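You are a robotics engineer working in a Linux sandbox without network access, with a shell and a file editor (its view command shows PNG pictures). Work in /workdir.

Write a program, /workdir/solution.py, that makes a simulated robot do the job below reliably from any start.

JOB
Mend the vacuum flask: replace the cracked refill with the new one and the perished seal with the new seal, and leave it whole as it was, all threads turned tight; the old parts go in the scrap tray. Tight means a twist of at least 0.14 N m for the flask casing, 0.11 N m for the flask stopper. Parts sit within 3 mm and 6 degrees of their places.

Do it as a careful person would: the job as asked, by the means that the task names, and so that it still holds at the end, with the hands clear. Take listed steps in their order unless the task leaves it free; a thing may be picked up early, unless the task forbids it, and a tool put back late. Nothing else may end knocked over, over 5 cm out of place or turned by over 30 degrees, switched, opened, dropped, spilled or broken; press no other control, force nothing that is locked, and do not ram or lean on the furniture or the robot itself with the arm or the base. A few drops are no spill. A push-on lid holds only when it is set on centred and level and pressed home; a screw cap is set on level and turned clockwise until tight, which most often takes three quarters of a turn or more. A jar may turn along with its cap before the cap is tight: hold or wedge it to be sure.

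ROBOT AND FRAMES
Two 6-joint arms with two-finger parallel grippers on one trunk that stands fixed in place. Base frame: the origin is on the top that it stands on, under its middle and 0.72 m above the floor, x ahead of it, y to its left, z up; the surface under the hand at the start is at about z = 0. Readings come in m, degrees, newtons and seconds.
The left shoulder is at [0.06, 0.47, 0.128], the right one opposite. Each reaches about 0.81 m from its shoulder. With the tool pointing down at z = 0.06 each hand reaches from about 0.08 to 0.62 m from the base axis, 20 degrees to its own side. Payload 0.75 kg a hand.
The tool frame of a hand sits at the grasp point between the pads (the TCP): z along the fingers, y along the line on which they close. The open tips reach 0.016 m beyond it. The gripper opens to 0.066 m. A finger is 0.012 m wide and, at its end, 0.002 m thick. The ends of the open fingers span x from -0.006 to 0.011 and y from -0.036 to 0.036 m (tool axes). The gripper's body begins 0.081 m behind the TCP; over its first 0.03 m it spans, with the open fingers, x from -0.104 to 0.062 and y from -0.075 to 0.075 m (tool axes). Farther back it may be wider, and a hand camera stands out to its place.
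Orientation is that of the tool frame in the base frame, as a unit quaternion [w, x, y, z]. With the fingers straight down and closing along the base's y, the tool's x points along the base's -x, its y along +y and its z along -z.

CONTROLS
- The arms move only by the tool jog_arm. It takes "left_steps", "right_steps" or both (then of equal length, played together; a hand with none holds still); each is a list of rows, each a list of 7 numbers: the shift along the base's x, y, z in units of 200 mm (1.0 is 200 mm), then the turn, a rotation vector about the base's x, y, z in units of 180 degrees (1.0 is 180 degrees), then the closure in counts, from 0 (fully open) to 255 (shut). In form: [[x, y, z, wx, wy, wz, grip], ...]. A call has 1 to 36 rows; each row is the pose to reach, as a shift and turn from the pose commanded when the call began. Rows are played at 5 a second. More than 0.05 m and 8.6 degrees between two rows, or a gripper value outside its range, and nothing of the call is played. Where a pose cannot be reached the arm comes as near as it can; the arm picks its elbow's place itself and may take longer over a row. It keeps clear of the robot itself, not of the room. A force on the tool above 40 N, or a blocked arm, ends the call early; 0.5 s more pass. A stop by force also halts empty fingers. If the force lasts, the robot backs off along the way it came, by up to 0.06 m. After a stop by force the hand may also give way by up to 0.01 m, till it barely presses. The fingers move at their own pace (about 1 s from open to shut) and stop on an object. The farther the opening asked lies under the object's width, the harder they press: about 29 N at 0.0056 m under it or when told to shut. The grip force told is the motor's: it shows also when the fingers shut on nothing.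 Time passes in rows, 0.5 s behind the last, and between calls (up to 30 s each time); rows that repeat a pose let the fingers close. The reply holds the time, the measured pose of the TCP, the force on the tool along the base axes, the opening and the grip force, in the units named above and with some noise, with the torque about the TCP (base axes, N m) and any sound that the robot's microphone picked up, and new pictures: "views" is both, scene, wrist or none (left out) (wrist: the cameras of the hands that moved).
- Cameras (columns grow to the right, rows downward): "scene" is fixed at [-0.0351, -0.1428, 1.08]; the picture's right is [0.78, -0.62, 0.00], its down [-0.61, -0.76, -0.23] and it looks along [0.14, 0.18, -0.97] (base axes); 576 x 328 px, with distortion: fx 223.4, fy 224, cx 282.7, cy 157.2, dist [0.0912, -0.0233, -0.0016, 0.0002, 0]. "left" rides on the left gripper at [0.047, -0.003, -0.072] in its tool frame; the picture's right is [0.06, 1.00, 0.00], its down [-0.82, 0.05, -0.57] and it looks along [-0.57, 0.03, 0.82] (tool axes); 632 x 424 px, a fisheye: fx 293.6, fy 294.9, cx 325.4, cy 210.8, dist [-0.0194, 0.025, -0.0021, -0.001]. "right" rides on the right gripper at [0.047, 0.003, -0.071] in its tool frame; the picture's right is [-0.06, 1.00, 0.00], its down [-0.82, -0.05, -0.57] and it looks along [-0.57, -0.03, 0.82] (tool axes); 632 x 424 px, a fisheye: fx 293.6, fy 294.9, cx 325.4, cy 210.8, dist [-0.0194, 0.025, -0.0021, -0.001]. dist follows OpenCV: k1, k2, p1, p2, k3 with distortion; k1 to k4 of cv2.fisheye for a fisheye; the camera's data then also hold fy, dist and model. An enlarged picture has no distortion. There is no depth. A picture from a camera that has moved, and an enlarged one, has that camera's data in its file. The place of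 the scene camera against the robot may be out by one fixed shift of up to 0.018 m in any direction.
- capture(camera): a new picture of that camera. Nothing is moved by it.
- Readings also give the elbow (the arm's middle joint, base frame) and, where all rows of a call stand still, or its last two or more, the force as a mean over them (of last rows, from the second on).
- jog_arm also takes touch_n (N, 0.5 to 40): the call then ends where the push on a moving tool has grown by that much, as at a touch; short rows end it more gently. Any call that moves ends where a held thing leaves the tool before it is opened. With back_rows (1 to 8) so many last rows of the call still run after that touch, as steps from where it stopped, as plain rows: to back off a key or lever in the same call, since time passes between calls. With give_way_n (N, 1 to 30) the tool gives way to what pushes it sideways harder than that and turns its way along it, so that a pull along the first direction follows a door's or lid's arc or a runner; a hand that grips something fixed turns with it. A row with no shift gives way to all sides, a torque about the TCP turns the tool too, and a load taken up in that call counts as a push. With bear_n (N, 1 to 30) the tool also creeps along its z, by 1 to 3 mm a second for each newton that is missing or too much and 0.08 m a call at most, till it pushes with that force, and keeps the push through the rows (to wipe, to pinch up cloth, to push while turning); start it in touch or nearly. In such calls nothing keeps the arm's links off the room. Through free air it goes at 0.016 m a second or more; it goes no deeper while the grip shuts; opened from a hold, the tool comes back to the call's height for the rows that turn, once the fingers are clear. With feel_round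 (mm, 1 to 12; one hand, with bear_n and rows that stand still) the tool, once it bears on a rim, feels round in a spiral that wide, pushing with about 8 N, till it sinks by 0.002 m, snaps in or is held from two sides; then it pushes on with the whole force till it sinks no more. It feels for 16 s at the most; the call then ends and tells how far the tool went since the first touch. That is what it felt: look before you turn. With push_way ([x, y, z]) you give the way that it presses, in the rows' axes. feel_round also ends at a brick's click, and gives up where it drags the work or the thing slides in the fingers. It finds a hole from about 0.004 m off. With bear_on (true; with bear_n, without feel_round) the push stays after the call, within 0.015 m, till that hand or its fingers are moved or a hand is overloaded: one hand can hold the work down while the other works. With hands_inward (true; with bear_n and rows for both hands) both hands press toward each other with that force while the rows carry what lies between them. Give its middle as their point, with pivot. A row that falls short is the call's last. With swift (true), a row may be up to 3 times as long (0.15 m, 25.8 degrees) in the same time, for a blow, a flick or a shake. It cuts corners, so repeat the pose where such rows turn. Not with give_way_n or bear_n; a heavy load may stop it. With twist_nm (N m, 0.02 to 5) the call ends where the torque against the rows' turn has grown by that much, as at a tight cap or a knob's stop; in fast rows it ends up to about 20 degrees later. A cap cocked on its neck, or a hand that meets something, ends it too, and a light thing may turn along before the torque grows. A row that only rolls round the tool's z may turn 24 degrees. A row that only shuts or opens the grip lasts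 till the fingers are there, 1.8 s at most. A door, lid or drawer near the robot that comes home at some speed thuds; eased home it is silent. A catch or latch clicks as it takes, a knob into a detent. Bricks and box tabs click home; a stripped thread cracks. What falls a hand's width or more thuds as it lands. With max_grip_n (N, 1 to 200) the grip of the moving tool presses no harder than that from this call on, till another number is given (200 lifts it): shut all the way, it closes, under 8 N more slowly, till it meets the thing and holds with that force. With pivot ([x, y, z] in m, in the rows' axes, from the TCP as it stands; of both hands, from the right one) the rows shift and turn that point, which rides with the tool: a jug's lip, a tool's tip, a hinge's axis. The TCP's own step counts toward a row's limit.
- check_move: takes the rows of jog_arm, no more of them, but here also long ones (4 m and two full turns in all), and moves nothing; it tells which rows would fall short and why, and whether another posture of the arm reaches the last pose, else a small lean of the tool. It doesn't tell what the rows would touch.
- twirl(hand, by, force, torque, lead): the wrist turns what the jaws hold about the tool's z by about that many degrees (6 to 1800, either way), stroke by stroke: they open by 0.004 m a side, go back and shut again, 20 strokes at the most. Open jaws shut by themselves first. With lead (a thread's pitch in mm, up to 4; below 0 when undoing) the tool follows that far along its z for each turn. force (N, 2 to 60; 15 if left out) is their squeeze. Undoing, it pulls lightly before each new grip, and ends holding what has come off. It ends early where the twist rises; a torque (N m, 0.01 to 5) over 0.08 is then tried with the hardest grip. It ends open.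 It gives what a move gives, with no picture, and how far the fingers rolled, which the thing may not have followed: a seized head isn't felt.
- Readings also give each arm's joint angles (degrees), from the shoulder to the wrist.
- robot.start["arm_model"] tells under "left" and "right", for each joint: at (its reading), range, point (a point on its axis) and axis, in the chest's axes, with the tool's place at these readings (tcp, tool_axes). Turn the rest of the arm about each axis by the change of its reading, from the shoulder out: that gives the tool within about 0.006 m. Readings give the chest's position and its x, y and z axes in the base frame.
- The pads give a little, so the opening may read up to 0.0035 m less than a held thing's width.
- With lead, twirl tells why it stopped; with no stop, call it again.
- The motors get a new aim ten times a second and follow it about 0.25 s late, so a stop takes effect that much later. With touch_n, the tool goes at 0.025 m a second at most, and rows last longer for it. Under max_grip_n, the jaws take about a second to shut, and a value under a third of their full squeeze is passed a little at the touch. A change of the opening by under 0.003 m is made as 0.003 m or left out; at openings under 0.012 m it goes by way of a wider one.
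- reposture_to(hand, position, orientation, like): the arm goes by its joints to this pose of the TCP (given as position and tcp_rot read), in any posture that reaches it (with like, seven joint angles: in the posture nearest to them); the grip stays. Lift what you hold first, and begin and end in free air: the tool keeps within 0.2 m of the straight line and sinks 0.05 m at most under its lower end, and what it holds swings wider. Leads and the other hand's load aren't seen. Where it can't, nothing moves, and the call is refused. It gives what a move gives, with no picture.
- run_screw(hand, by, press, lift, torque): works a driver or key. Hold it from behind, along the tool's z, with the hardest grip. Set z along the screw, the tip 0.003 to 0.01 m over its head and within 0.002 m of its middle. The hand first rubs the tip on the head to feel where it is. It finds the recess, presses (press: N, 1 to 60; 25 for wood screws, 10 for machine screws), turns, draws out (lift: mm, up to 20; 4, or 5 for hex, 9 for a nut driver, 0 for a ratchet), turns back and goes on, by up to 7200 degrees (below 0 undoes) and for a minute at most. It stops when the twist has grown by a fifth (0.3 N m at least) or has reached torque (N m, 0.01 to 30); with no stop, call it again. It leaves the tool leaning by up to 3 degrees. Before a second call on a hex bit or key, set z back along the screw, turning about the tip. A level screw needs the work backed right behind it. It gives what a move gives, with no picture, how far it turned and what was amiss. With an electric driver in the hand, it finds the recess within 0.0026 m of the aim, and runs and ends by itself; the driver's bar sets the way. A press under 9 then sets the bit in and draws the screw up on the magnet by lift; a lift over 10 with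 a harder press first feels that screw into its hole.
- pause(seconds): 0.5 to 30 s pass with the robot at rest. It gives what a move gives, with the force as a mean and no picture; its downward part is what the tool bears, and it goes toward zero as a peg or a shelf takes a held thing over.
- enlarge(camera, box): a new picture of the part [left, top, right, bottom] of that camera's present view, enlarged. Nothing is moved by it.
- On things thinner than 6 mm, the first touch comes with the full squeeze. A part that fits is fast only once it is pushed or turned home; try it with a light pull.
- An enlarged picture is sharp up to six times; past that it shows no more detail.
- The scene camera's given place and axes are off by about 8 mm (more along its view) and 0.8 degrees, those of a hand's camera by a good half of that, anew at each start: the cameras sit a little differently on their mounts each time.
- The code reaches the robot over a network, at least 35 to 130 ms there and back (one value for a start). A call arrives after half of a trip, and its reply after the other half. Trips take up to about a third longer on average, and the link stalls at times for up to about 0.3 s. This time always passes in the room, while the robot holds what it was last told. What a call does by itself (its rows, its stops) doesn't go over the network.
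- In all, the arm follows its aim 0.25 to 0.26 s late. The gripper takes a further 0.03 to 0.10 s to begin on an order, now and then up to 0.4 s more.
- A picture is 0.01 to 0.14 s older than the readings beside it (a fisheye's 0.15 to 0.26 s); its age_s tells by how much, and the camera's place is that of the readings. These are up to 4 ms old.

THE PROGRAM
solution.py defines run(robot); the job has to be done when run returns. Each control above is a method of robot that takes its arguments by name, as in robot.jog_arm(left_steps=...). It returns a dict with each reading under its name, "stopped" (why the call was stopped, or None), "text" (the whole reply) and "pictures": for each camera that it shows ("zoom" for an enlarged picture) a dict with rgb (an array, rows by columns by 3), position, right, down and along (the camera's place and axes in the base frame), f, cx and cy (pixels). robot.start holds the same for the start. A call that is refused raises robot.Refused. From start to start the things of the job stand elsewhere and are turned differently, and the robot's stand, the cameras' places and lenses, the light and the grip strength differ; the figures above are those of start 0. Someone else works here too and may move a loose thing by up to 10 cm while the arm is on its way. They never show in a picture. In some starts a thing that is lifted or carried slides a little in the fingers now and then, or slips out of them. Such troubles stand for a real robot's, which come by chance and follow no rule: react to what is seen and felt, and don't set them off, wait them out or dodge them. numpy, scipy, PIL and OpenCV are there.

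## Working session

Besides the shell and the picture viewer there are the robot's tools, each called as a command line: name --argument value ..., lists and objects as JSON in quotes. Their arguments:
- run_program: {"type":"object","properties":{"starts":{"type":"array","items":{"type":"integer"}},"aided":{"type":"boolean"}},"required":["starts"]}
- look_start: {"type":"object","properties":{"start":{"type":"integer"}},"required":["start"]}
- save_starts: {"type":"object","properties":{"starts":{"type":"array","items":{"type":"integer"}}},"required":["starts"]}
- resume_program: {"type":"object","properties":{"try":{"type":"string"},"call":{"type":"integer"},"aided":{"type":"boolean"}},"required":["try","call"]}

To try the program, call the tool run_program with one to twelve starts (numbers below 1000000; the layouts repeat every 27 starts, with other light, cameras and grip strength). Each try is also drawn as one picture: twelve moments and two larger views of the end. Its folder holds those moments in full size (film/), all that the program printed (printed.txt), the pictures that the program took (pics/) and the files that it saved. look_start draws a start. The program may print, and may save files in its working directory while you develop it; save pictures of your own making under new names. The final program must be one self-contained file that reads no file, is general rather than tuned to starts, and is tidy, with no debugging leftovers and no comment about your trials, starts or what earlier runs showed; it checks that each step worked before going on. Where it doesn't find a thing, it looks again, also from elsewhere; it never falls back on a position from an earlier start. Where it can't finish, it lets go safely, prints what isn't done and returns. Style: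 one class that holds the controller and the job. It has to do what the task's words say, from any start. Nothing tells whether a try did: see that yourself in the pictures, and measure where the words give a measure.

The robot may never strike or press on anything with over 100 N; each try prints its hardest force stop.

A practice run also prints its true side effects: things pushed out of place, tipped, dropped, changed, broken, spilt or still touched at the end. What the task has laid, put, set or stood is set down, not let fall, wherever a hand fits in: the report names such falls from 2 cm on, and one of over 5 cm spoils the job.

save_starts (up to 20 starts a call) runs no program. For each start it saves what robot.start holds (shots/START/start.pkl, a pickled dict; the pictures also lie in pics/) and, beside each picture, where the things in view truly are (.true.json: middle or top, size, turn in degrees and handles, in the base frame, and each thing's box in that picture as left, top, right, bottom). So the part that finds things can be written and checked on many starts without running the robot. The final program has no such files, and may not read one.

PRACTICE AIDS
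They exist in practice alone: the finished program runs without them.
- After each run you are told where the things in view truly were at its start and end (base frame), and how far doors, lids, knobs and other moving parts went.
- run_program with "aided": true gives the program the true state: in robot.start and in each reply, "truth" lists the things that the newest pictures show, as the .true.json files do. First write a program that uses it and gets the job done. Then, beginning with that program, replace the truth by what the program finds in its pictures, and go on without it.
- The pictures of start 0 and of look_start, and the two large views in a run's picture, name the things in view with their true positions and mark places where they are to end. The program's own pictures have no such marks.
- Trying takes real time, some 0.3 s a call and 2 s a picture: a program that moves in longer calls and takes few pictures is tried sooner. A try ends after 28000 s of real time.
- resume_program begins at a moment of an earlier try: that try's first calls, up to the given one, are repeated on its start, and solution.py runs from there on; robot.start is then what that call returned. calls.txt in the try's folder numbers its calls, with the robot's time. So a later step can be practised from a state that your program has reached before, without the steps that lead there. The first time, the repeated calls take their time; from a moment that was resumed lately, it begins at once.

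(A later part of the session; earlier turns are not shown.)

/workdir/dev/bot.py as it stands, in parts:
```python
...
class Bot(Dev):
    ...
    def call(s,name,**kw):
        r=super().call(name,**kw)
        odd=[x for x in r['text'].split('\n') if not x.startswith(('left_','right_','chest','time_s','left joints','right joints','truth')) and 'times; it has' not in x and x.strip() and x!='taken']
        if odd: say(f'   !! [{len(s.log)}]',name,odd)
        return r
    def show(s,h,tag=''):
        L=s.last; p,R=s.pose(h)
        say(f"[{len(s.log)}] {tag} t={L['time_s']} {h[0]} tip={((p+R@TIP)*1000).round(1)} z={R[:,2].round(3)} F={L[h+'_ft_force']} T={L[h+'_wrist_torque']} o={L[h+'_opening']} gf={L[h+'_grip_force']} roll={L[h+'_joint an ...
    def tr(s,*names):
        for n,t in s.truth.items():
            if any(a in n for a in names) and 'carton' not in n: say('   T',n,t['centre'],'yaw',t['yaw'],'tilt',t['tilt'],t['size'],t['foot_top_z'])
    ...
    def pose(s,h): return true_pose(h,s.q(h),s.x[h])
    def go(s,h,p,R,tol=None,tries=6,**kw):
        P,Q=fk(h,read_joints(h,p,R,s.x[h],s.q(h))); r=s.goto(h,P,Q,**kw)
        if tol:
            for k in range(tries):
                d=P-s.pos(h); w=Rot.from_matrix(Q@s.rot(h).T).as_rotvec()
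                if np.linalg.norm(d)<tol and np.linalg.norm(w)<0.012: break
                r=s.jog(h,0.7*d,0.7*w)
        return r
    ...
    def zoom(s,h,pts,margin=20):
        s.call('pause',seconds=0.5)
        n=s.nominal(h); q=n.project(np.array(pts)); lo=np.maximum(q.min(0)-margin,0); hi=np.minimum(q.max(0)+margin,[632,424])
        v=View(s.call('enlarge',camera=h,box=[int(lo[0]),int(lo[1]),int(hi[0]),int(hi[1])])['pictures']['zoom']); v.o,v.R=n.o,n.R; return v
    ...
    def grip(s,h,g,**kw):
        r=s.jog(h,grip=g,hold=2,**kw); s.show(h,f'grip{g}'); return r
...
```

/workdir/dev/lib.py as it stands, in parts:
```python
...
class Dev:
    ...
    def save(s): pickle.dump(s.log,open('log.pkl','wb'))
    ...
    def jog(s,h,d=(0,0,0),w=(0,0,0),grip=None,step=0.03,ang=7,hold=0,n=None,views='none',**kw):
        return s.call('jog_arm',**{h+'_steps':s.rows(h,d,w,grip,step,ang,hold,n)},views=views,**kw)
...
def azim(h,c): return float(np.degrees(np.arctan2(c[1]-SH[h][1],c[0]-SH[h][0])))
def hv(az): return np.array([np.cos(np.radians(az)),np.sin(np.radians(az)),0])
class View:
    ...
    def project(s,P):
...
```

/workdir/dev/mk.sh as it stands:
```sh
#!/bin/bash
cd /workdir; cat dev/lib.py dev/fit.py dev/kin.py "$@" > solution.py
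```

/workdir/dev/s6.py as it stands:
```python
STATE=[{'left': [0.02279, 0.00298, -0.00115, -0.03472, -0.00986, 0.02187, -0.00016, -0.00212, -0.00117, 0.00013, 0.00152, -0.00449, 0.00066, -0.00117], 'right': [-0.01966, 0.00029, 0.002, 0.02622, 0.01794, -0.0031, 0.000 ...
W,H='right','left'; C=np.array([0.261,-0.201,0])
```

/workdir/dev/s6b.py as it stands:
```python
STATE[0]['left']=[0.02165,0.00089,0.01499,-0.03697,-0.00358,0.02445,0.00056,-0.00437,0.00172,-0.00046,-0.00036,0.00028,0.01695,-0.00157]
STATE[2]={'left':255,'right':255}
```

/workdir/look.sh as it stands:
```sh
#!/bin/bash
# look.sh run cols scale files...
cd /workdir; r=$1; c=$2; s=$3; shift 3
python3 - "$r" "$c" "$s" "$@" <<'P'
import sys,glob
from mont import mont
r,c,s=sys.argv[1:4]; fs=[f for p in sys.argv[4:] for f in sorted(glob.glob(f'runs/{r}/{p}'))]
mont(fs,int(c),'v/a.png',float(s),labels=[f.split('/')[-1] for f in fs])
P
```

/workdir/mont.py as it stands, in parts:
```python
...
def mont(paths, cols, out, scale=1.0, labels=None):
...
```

View /workdir/v/a.png

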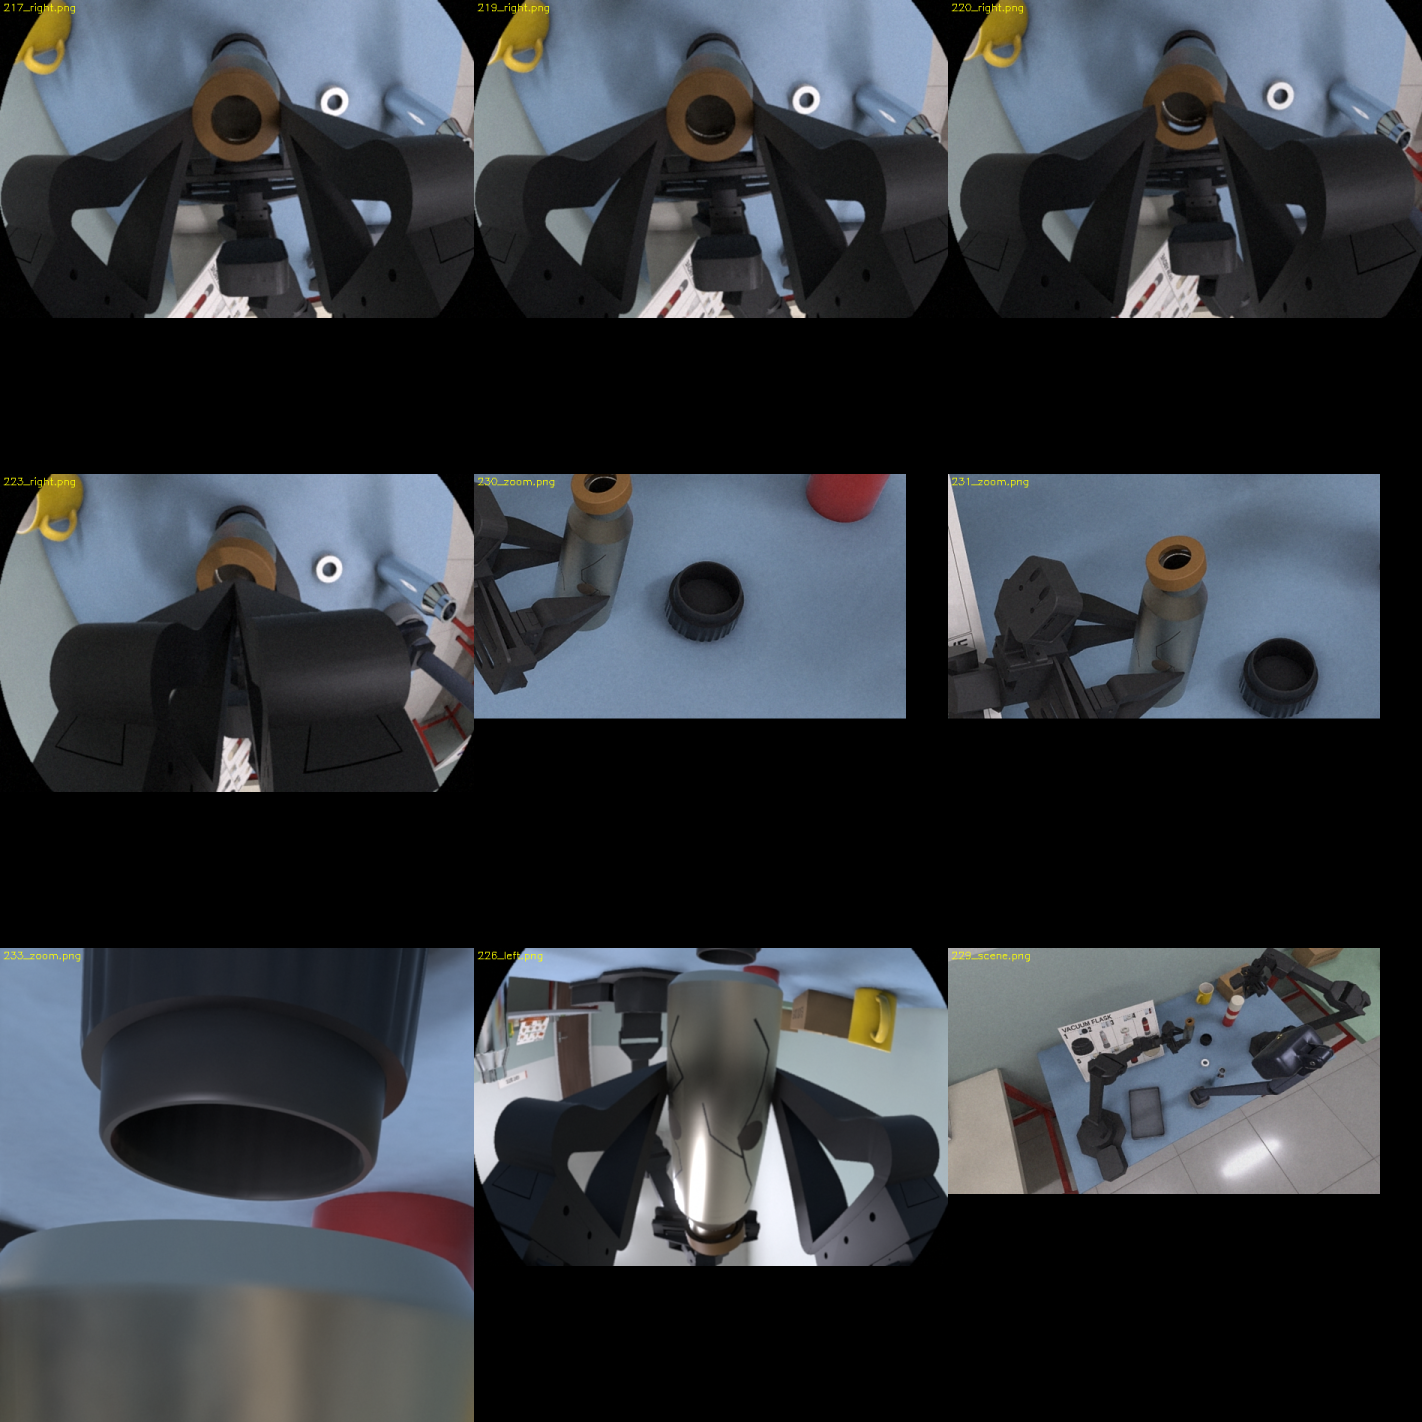

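```bash
cd /workdir; grep -n "" runs/018_start6/calls.txt | sed -n '176,180p'; cat > dev/e15.py <<'E'
def run(robot):
    b=Bot(robot,STATE); c=np.array([0.262,-0.202,0])
    b.grip(W,0); p,R=b.pose(W); b.go(W,np.array([0.2615,-0.2025,0.170+0.016]),R,tol=0.0007); b.show(W)
    b.grip(W,255,max_grip_n=200,views='wrist'); b.tr('cracked','perished')
    for k in range(8):
        b.jog(W,[0,0,0.005],hold=2,views='wrist'); b.show(W); b.show(H); b.tr('cracked','perished')
        if b.truth['perished seal']['centre'][2]-b.truth['cracked refill']['centre'][2]>0.085: break
    b.jog(W,[0,0,0.02],views='wrist'); b.show(W)
    b.jog(H,-0.04*hv(azim(H,c)-22),views='wrist'); b.tr('cracked','perished','foot')
    b.zoom(W,[b.pose(W)[0]+[x,y,-0.016] for x in(-.03,.03) for y in(-.03,.03)])
    b.grip(W,255,max_grip_n=5,views='wrist'); b.tr('perished')
    v=View(b.call('capture',camera='scene')['pictures']['scene'])
    u=v.project(c+[0,0.02,0.2]); b.call('enlarge',camera='scene',box=[int(u[0]-45),int(u[1]-25),int(u[0]+45),int(u[1]+25)])
    b.save()
E
dev/mk.sh dev/bot.py dev/s6.py dev/s6b.py dev/e15.py
```

```text
176:176 193.5 s jog_arm
177:177 194.3 s jog_arm
178:178 196.3 s jog_arm
179:179 197.5 s jog_arm
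180:180 199.2 s jog_arm
```

resume_program --try "018_start6" --call 178 --aided true

```text
start 6: the program ran to its end; ended at 216 s after 20 calls; force stops 0; side effects: vac refill old is still touched; vac seal old is still touched; picture: runs/019_start6/film.png
truly, at the start (base frame, m): flask foot middle [0.261, -0.201, 0.018], turned -80.0 degrees; new refill middle [0.036, -0.119, 0.073], turned 7.0 degrees; new seal middle [0.146, -0.128, 0.006], turned 79.0 degrees; flask casing middle [0.261, -0.201, 0.103], turned -80.0 degrees; flask cup middle [0.261, -0.201, 0.179], turned -80.0 degrees; scrap tray top [0.052, 0.253, 0.004], turned -110.0 degrees; mug middle [0.5, -0.32, 0.048], turned 110.0 degrees; leaflet middle [0.371, 0.253, 0.133], turned -105.0 degrees; carton of flask cups middle [0.49, -0.55, 0.045], turned -85.0 degrees
truly, at the end (base frame, m): flask foot middle [0.259, -0.157, 0.018], turned -84.0 degrees; new refill middle [0.036, -0.119, 0.073], turned 7.0 degrees; new seal middle [0.146, -0.128, 0.006], turned 79.0 degrees; flask casing middle [0.308, -0.374, 0.079], turned -77.0 degrees; flask cup middle [0.308, -0.374, 0.156], turned -75.0 degrees; cracked refill middle [0.261, -0.161, 0.089], turned -82.0 degrees; perished seal middle [0.261, -0.202, 0.231], turned -81.0 degrees; scrap tray top [0.052, 0.253, 0.004], turned -110.0 degrees; mug middle [0.5, -0.32, 0.048], turned 110.0 degrees; leaflet middle [0.399, 0.237, 0.133], turned -95.0 degrees
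```

```bash
cd /workdir; cut -c1-170 runs/019_start6/out.txt | sed 's/\[0.04., 0.04., 0....\]//' | tail -45; ls runs/019_start6/pics/*.png | xargs -n1 basename | tr '\n' ' '
```

```text
[1] grip0 t=197.9 r tip=[ 262.3 -202.4  175.3] z=[-0.004  0.002 -1.   ] F=[0.9, 0.7, -1.1] T=[0.16, 0.01, -0.03] o=0.0656 gf=0.0 roll=-30.0
[4]  t=200.2 r tip=[ 261.2 -204.8  169.5] z=[-0.004 -0.001 -1.   ] F=[2.9, 4.3, 2.2] T=[-0.11, 0.09, 0.01] o=0.0656 gf=0.0 roll=-30.0
[5] grip255 t=201.8 r tip=[ 261.4 -205.   169.4] z=[-0.006  0.002 -1.   ] F=[3.6, 4.6, -0.6] T=[-0.03, 0.1, -0.02] o=0.039 gf=32.6 roll=-30.1
   T cracked refill [0.26, -0.2, 0.105] yaw -80.0 tilt 1  [0.032, 0.179]
   T perished seal [0.262, -0.2, 0.176] yaw -80.0 tilt 0  [0.17, 0.182]
[6]  t=203.0 r tip=[ 259.4 -206.1  169.9] z=[-0.01  -0.006 -1.   ] F=[0.8, 1.3, -5.8] T=[0.21, -0.07, -0.05] o=0.039 gf=32.5 roll=-30.0
[6]  t=203.0 l tip=[ 260.6 -205.9   77.2] z=[-0.084 -0.975 -0.206] F=[0.5, -2.0, 2.3] T=[0.17, -0.07, 0.09] o=0.0461 gf=18.8 roll=-133.9
   T cracked refill [0.258, -0.2, 0.106] yaw -80.0 tilt 1  [0.032, 0.179]
   T perished seal [0.26, -0.201, 0.176] yaw -80.0 tilt 1  [0.17, 0.183]
[7]  t=204.2 r tip=[ 258.2 -207.7  171.6] z=[-0.016 -0.014 -1.   ] F=[-1.1, 0.1, -8.8] T=[0.14, -0.08, 0.0] o=0.039 gf=33.0 roll=-30.0
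[7]  t=204.2 l tip=[ 259.7 -206.4   78.7] z=[-0.088 -0.975 -0.202] F=[0.3, -0.7, 3.7] T=[0.12, -0.06, 0.06] o=0.0461 gf=18.9 roll=-134.1
   T cracked refill [0.257, -0.201, 0.107] yaw -80.0 tilt 1  [0.034, 0.18]
   T perished seal [0.259, -0.203, 0.178] yaw -80.0 tilt 1  [0.172, 0.185]
[8]  t=205.8 r tip=[ 258.5 -208.4  175.6] z=[-0.016 -0.017 -1.   ] F=[1.5, 1.5, -9.8] T=[0.08, 0.05, 0.0] o=0.0355 gf=32.5 roll=-30.0
[8]  t=205.8 l tip=[ 260.  -206.8   81.8] z=[-0.089 -0.977 -0.195] F=[0.0, -0.7, 3.8] T=[-0.1, -0.02, 0.02] o=0.046 gf=19.0 roll=-134.2
   T cracked refill [0.258, -0.202, 0.11] yaw -80.0 tilt 2  [0.037, 0.183]
   T perished seal [0.259, -0.204, 0.182] yaw -81.0 tilt 2  [0.175, 0.189]
[9]  t=207.0 r tip=[ 258.6 -208.8  179.2] z=[-0.019 -0.02  -1.   ] F=[0.3, 1.7, -11.4] T=[0.21, -0.1, -0.07] o=0.0355 gf=31.7 roll=-30.0
[9]  t=207.0 l tip=[ 260.4 -207.2   84.8] z=[-0.087 -0.978 -0.191] F=[-0.2, -0.9, 7.5] T=[0.03, -0.04, 0.08] o=0.046 gf=18.8 roll=-134.0
   T cracked refill [0.258, -0.202, 0.113] yaw -81.0 tilt 2  [0.04, 0.186]
   T perished seal [0.259, -0.204, 0.185] yaw -81.0 tilt 2  [0.179, 0.192]
[10]  t=208.2 r tip=[ 258.7 -208.8  183.3] z=[-0.021 -0.021 -1.   ] F=[1.0, -0.4, -11.6] T=[0.05, -0.17, 0.0] o=0.0354 gf=31.8 roll=-30.0
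[10]  t=208.2 l tip=[ 259.9 -207.7   88.2] z=[-0.087 -0.979 -0.185] F=[-0.8, -0.5, 8.5] T=[0.05, 0.05, 0.08] o=0.046 gf=18.6 roll=-133.9
   T cracked refill [0.258, -0.202, 0.116] yaw -81.0 tilt 2  [0.043, 0.19]
   T perished seal [0.259, -0.204, 0.19] yaw -81.0 tilt 1  [0.183, 0.196]
[11]  t=209.4 r tip=[ 259.1 -208.8  188.9] z=[-0.02  -0.022 -1.   ] F=[-1.1, -1.0, -12.2] T=[0.03, -0.12, 0.0] o=0.0354 gf=32.1 roll=-29.9
[11]  t=209.4 l tip=[ 260.4 -208.    92.3] z=[-0.086 -0.98  -0.179] F=[0.0, 1.5, 8.5] T=[-0.11, 0.0, 0.07] o=0.046 gf=19.3 roll=-133.9
   T cracked refill [0.258, -0.203, 0.121] yaw -81.0 tilt 1  [0.047, 0.194]
   T perished seal [0.26, -0.204, 0.195] yaw -81.0 tilt 1  [0.188, 0.202]
[12]  t=210.6 r tip=[ 259.5 -209.2  193.4] z=[-0.02  -0.025 -0.999] F=[-0.4, -0.6, -14.2] T=[0.07, -0.13, 0.0] o=0.0355 gf=32.9 roll=-30.0
[12]  t=210.6 l tip=[ 260.6 -208.3   94.6] z=[-0.086 -0.981 -0.175] F=[-1.0, 1.2, 10.1] T=[-0.09, -0.03, 0.05] o=0.046 gf=18.5 roll=-133.8
   T cracked refill [0.259, -0.203, 0.123] yaw -81.0 tilt 1  [0.05, 0.196]
   T perished seal [0.26, -0.204, 0.2] yaw -81.0 tilt 1  [0.193, 0.206]
[13]  t=211.8 r tip=[ 260.2 -207.1  204.4] z=[-0.01  -0.003 -1.   ] F=[0.6, 0.2, -3.0] T=[0.07, -0.14, -0.01] o=0.0191 gf=32.0 roll=-30.1
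[13]  t=211.8 l tip=[ 260.2 -206.5   83. ] z=[-0.087 -0.976 -0.198] F=[-0.7, 0.9, 0.2] T=[-0.07, 0.06, -0.04] o=0.046 gf=18.7 roll=-134.0
   T cracked refill [0.258, -0.202, 0.112] yaw -81.0 tilt 2  [0.038, 0.185]
   T perished seal [0.26, -0.203, 0.208] yaw -80.0 tilt 0  [0.202, 0.214]
[14]  t=212.6 r tip=[ 261.2 -206.2  225. ] z=[-0.008  0.001 -1.   ] F=[-0.4, -1.2, -2.1] T=[0.08, -0.11, -0.02] o=0.0191 gf=31.9 roll=-30.2
   T flask foot [0.259, -0.159, 0.018] yaw -84.0 tilt 0 [0.062, 0.062, 0.036] [0.0, 0.036]
   T cracked refill [0.262, -0.162, 0.089] yaw -82.0 tilt 4  [0.015, 0.163]
   T perished seal [0.261, -0.202, 0.229] yaw -80.0 tilt 0  [0.223, 0.235]
[18] grip255 t=215.9 r tip=[ 261.3 -206.7  227.1] z=[-0.004 -0.001 -1.   ] F=[-0.6, -0.4, -1.7] T=[0.04, 0.03, 0.01] o=0.0236 gf=8.4 roll=-30.2
   T perished seal [0.261, -0.202, 0.231] yaw -81.0 tilt 0  [0.225, 0.237]
216_left.png 221_right.png 222_right.png 224_right.png 225_right.png 226_right.png 227_right.png 228_right.png 229_right.png 230_right.png 231_right.png 232_left.png 235_zoom.png 236_right.png 237_scene.png 238_zoom.png 
```

```bash
cd /workdir; ./look.sh 019_start6 2 0.9 pics/235_zoom.png pics/238_zoom.png pics/231_right.png pics/216_left.png; ls runs/009_start16/pics runs/010_start16/pics runs/005_start16/pics runs/007_start16/pics 2>/dev/null | grep png | tr '\n' ' '
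```

```text
000_left.png 000_right.png 000_scene.png 006_right.png 046_left.png 046_scene.png 047_zoom.png 048_zoom.png 000_left.png 000_right.png 000_scene.png 003_zoom.png 006_zoom.png 008_zoom.png 010_zoom.png 013_zoom.png 014_zoom.png 020_left.png 021_zoom.png 022_left.png 023_zoom.png 027_left.png 028_zoom.png 029_left.png 030_zoom.png 000_left.png 000_right.png 000_scene.png 001_zoom.png 007_zoom.png 011_zoom.png 016_zoom.png 021_zoom.png 026_zoom.png 031_zoom.png 035_zoom.png 040_zoom.png 045_zoom.png 050_zoom.png 054_zoom.png 059_zoom.png 064_zoom.png 069_zoom.png 074_zoom.png 078_zoom.png 084_zoom.png 089_zoom.png 094_zoom.png 099_zoom.png 103_zoom.png 108_zoom.png 113_zoom.png 117_zoom.png 122_zoom.png 126_zoom.png 131_zoom.png 136_zoom.png 140_zoom.png 145_zoom.png 150_zoom.png 000_left.png 000_right.png 000_scene.png 
```

View /workdir/v/a.png

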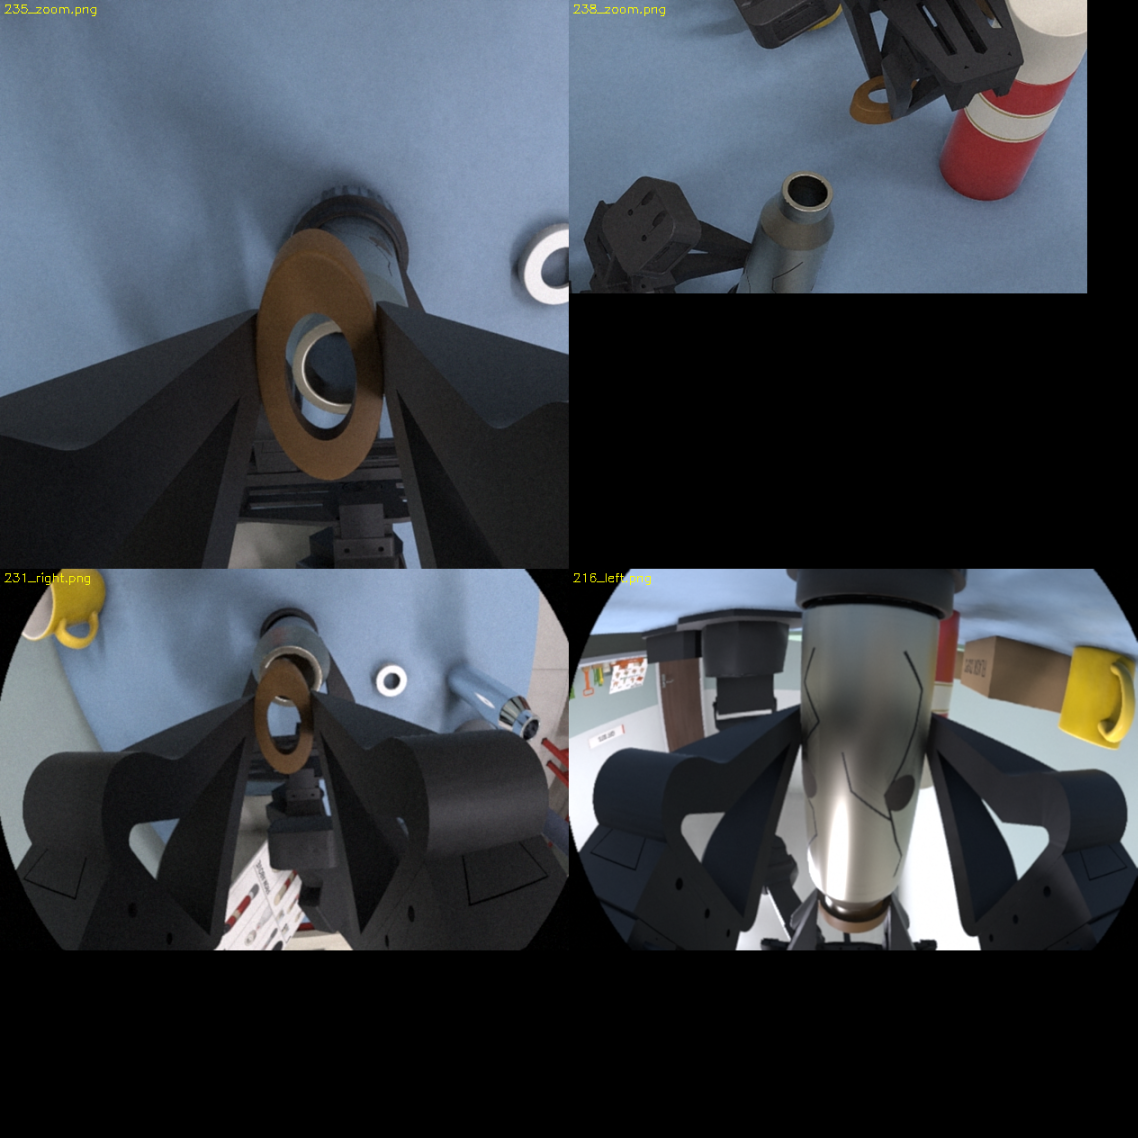

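```bash
cd /workdir; python3 - <<'E'
import pickle,glob,numpy as np,cv2
from mont import mont
s=pickle.load(open('shots/6/start.pkl','rb'))
for h in('left','right'): print([(j['range']) for j in s['arm_model'][h]['joints']] if 'joints' in s['arm_model'][h] else s['arm_model'][h])
ims=[]
for k in (0,2,4,7,8,10,12,14,15,16,19,20,22,24,25,26):
    s=pickle.load(open(f'shots/{k}/start.pkl','rb')); ims.append(cv2.cvtColor(s['pictures']['scene']['rgb'],cv2.COLOR_RGB2BGR))
mont(ims,4,'v/a.png',0.75,labels=[str(k) for k in (0,2,4,7,8,10,12,14,15,16,19,20,22,24,25,26)])
E
```

```text
{'at': [0.15, -19.12, 0.0, 90.97, -0.11, 108.93, 0.02], 'range': [[-175.0, 175.0], [-104.0, 70.0], [0.0, 0.0], [2.0, 178.0], [-175.0, 175.0], [-105.0, 126.0], [-175.0, 175.0]], 'point': [[0.06, 0.47, -0.048], [0.06, 0.47, 0.0], [0.06, 0.47, 0.0], [0.018, 0.4701, 0.303], [0.2081, 0.4696, 0.3653], [0.3031, 0.4694, 0.3964], [0.3017, 0.4696, 0.2917]], 'axis': [[0.0, 0.0, -1.0], [0.0026, 1.0, 0.0], [0.0, 0.0, 0.0], [0.0026, 1.0, 0.0], [-0.9502, 0.0024, -0.3115], [0.002, 1.0, 0.0018], [0.0136, -0.0018, 0.9999]], 'slides': [False, False, False, False, False, False, False], 'tcp': [0.3005, 0.4697, 0.1967], 'tool_axes': [[-0.9999, 0.0008, 0.0128], [0.0008, 1.0, 0.0018], [-0.0128, 0.0018, -0.9999]]}
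{'at': [10.26, -8.52, 0.0, 81.55, -0.25, 107.66, 10.13], 'range': [[-175.0, 175.0], [-104.0, 70.0], [0.0, 0.0], [2.0, 178.0], [-175.0, 175.0], [-105.0, 126.0], [-175.0, 175.0]], 'point': [[0.06, -0.47, -0.048], [0.06, -0.47, 0.0], [0.06, -0.47, 0.0], [0.0742, -0.4674, 0.3055], [0.2624, -0.4333, 0.364], [0.3565, -0.4163, 0.3932], [0.3554, -0.417, 0.2884]], 'axis': [[0.0, 0.0, 1.0], [-0.1782, 0.984, 0.0], [0.0, 0.0, 0.0], [-0.1782, 0.984, 0.0], [0.9411, 0.1704, 0.292], [-0.1769, 0.9842, -0.0042], [-0.0109, -0.0063, -0.9999]], 'slides': [False, False, False, False, False, False, False], 'tcp': [0.3544, -0.4176, 0.1934], 'tool_axes': [[-0.9999, -0.0002, 0.0101], [-0.0003, 1.0, -0.0063], [-0.0101, -0.0063, -0.9999]]}
```

View /workdir/v/a.png

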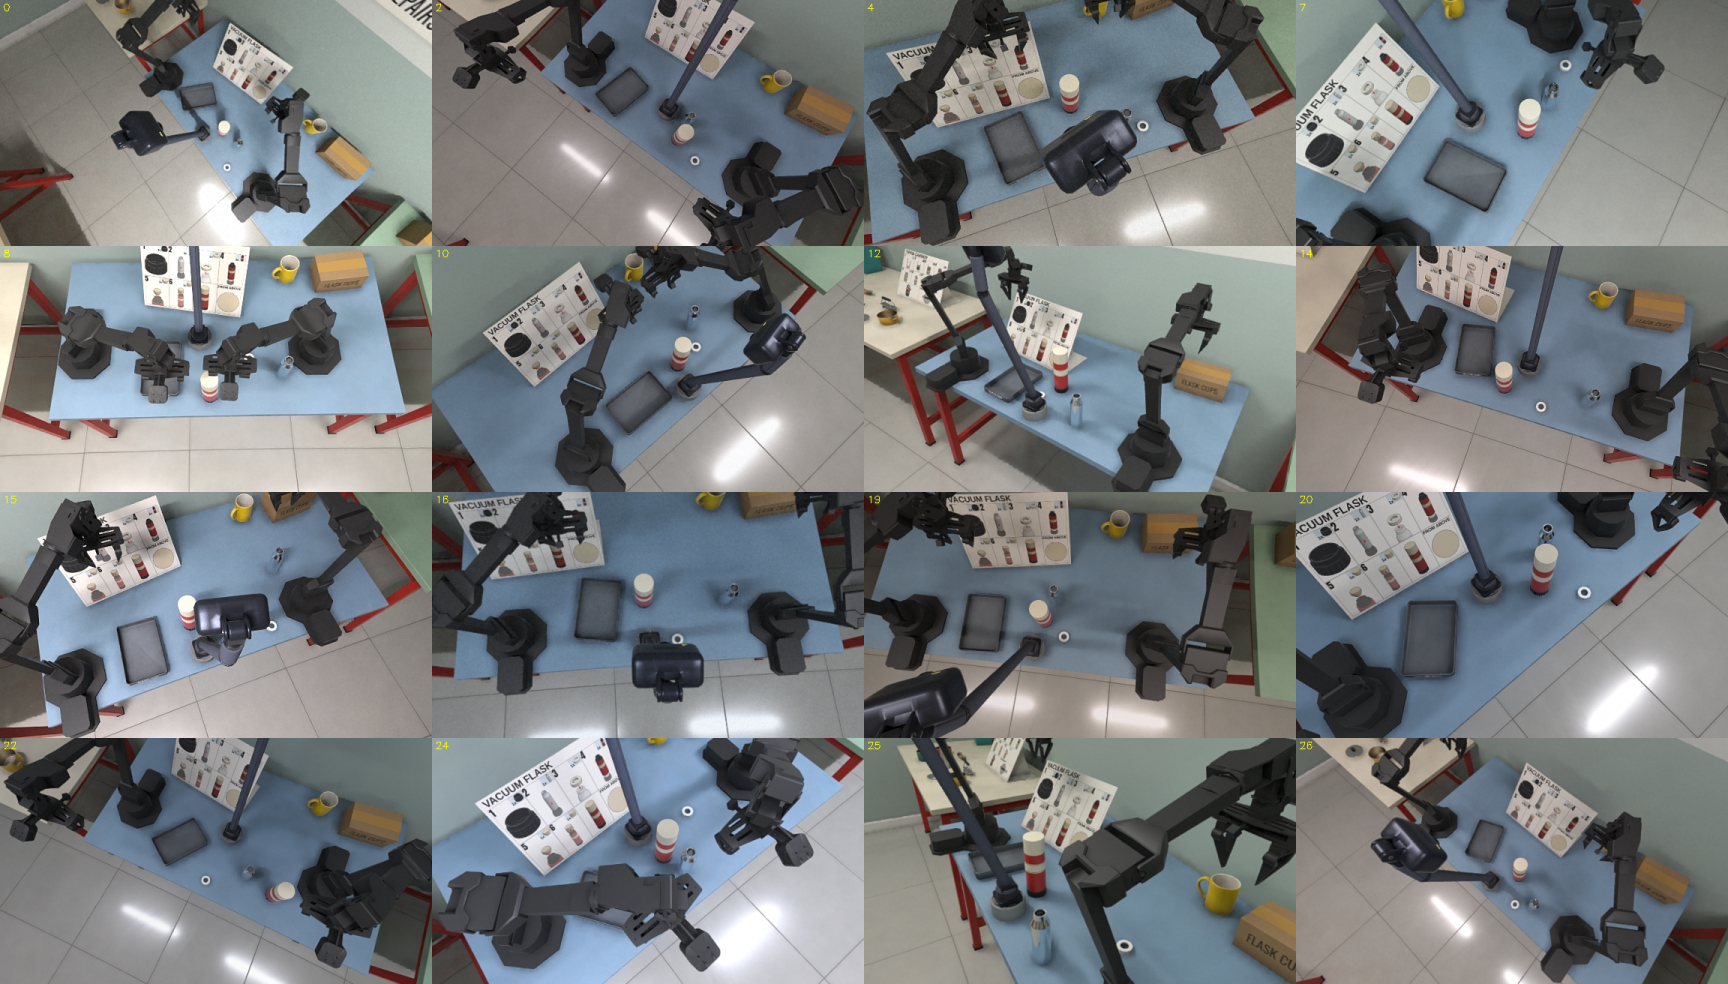

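```bash
cd /workdir; cat > t10.py <<'E'
exec(open('dev/lib.py').read())
from mont import mont
ims=[]
for k in (12,25,7,20,19,8):
    s=pickle.load(open(f'shots/{k}/start.pkl','rb')); v=View(s['pictures']['scene']); im=cv2.resize(cv2.cvtColor(v.rgb,cv2.COLOR_RGB2BGR),None,fx=1.4,fy=1.4)
    def ring(c,r,col):
        t=np.linspace(0,2*np.pi,30); P=np.array(c)+np.stack([r*np.cos(t),r*np.sin(t),0*t],1); cv2.polylines(im,[(v.project(P)*1.4).astype(np.int32)],True,col,1)
    ring([0,0,0],0.05,(0,255,0)); ring([0,0,0.07],0.05,(0,255,0))
    for z in(0.1,0.2,0.3,0.4,0.5): ring([-(z-0.06)*0.36,0,z],0.022,(0,0,255))
    for y in(.47,-.47): ring([.06,y,0],0.105,(0,255,255)); ring([.06,y,0.08],0.06,(0,255,255));ring([.06,y,0.17],0.06,(0,255,255))
    ims.append(im)
mont(ims,2,'v/a.png',1.0,labels=list('abcdef'))
E
python3 t10.py
```

```text
(no output)
```

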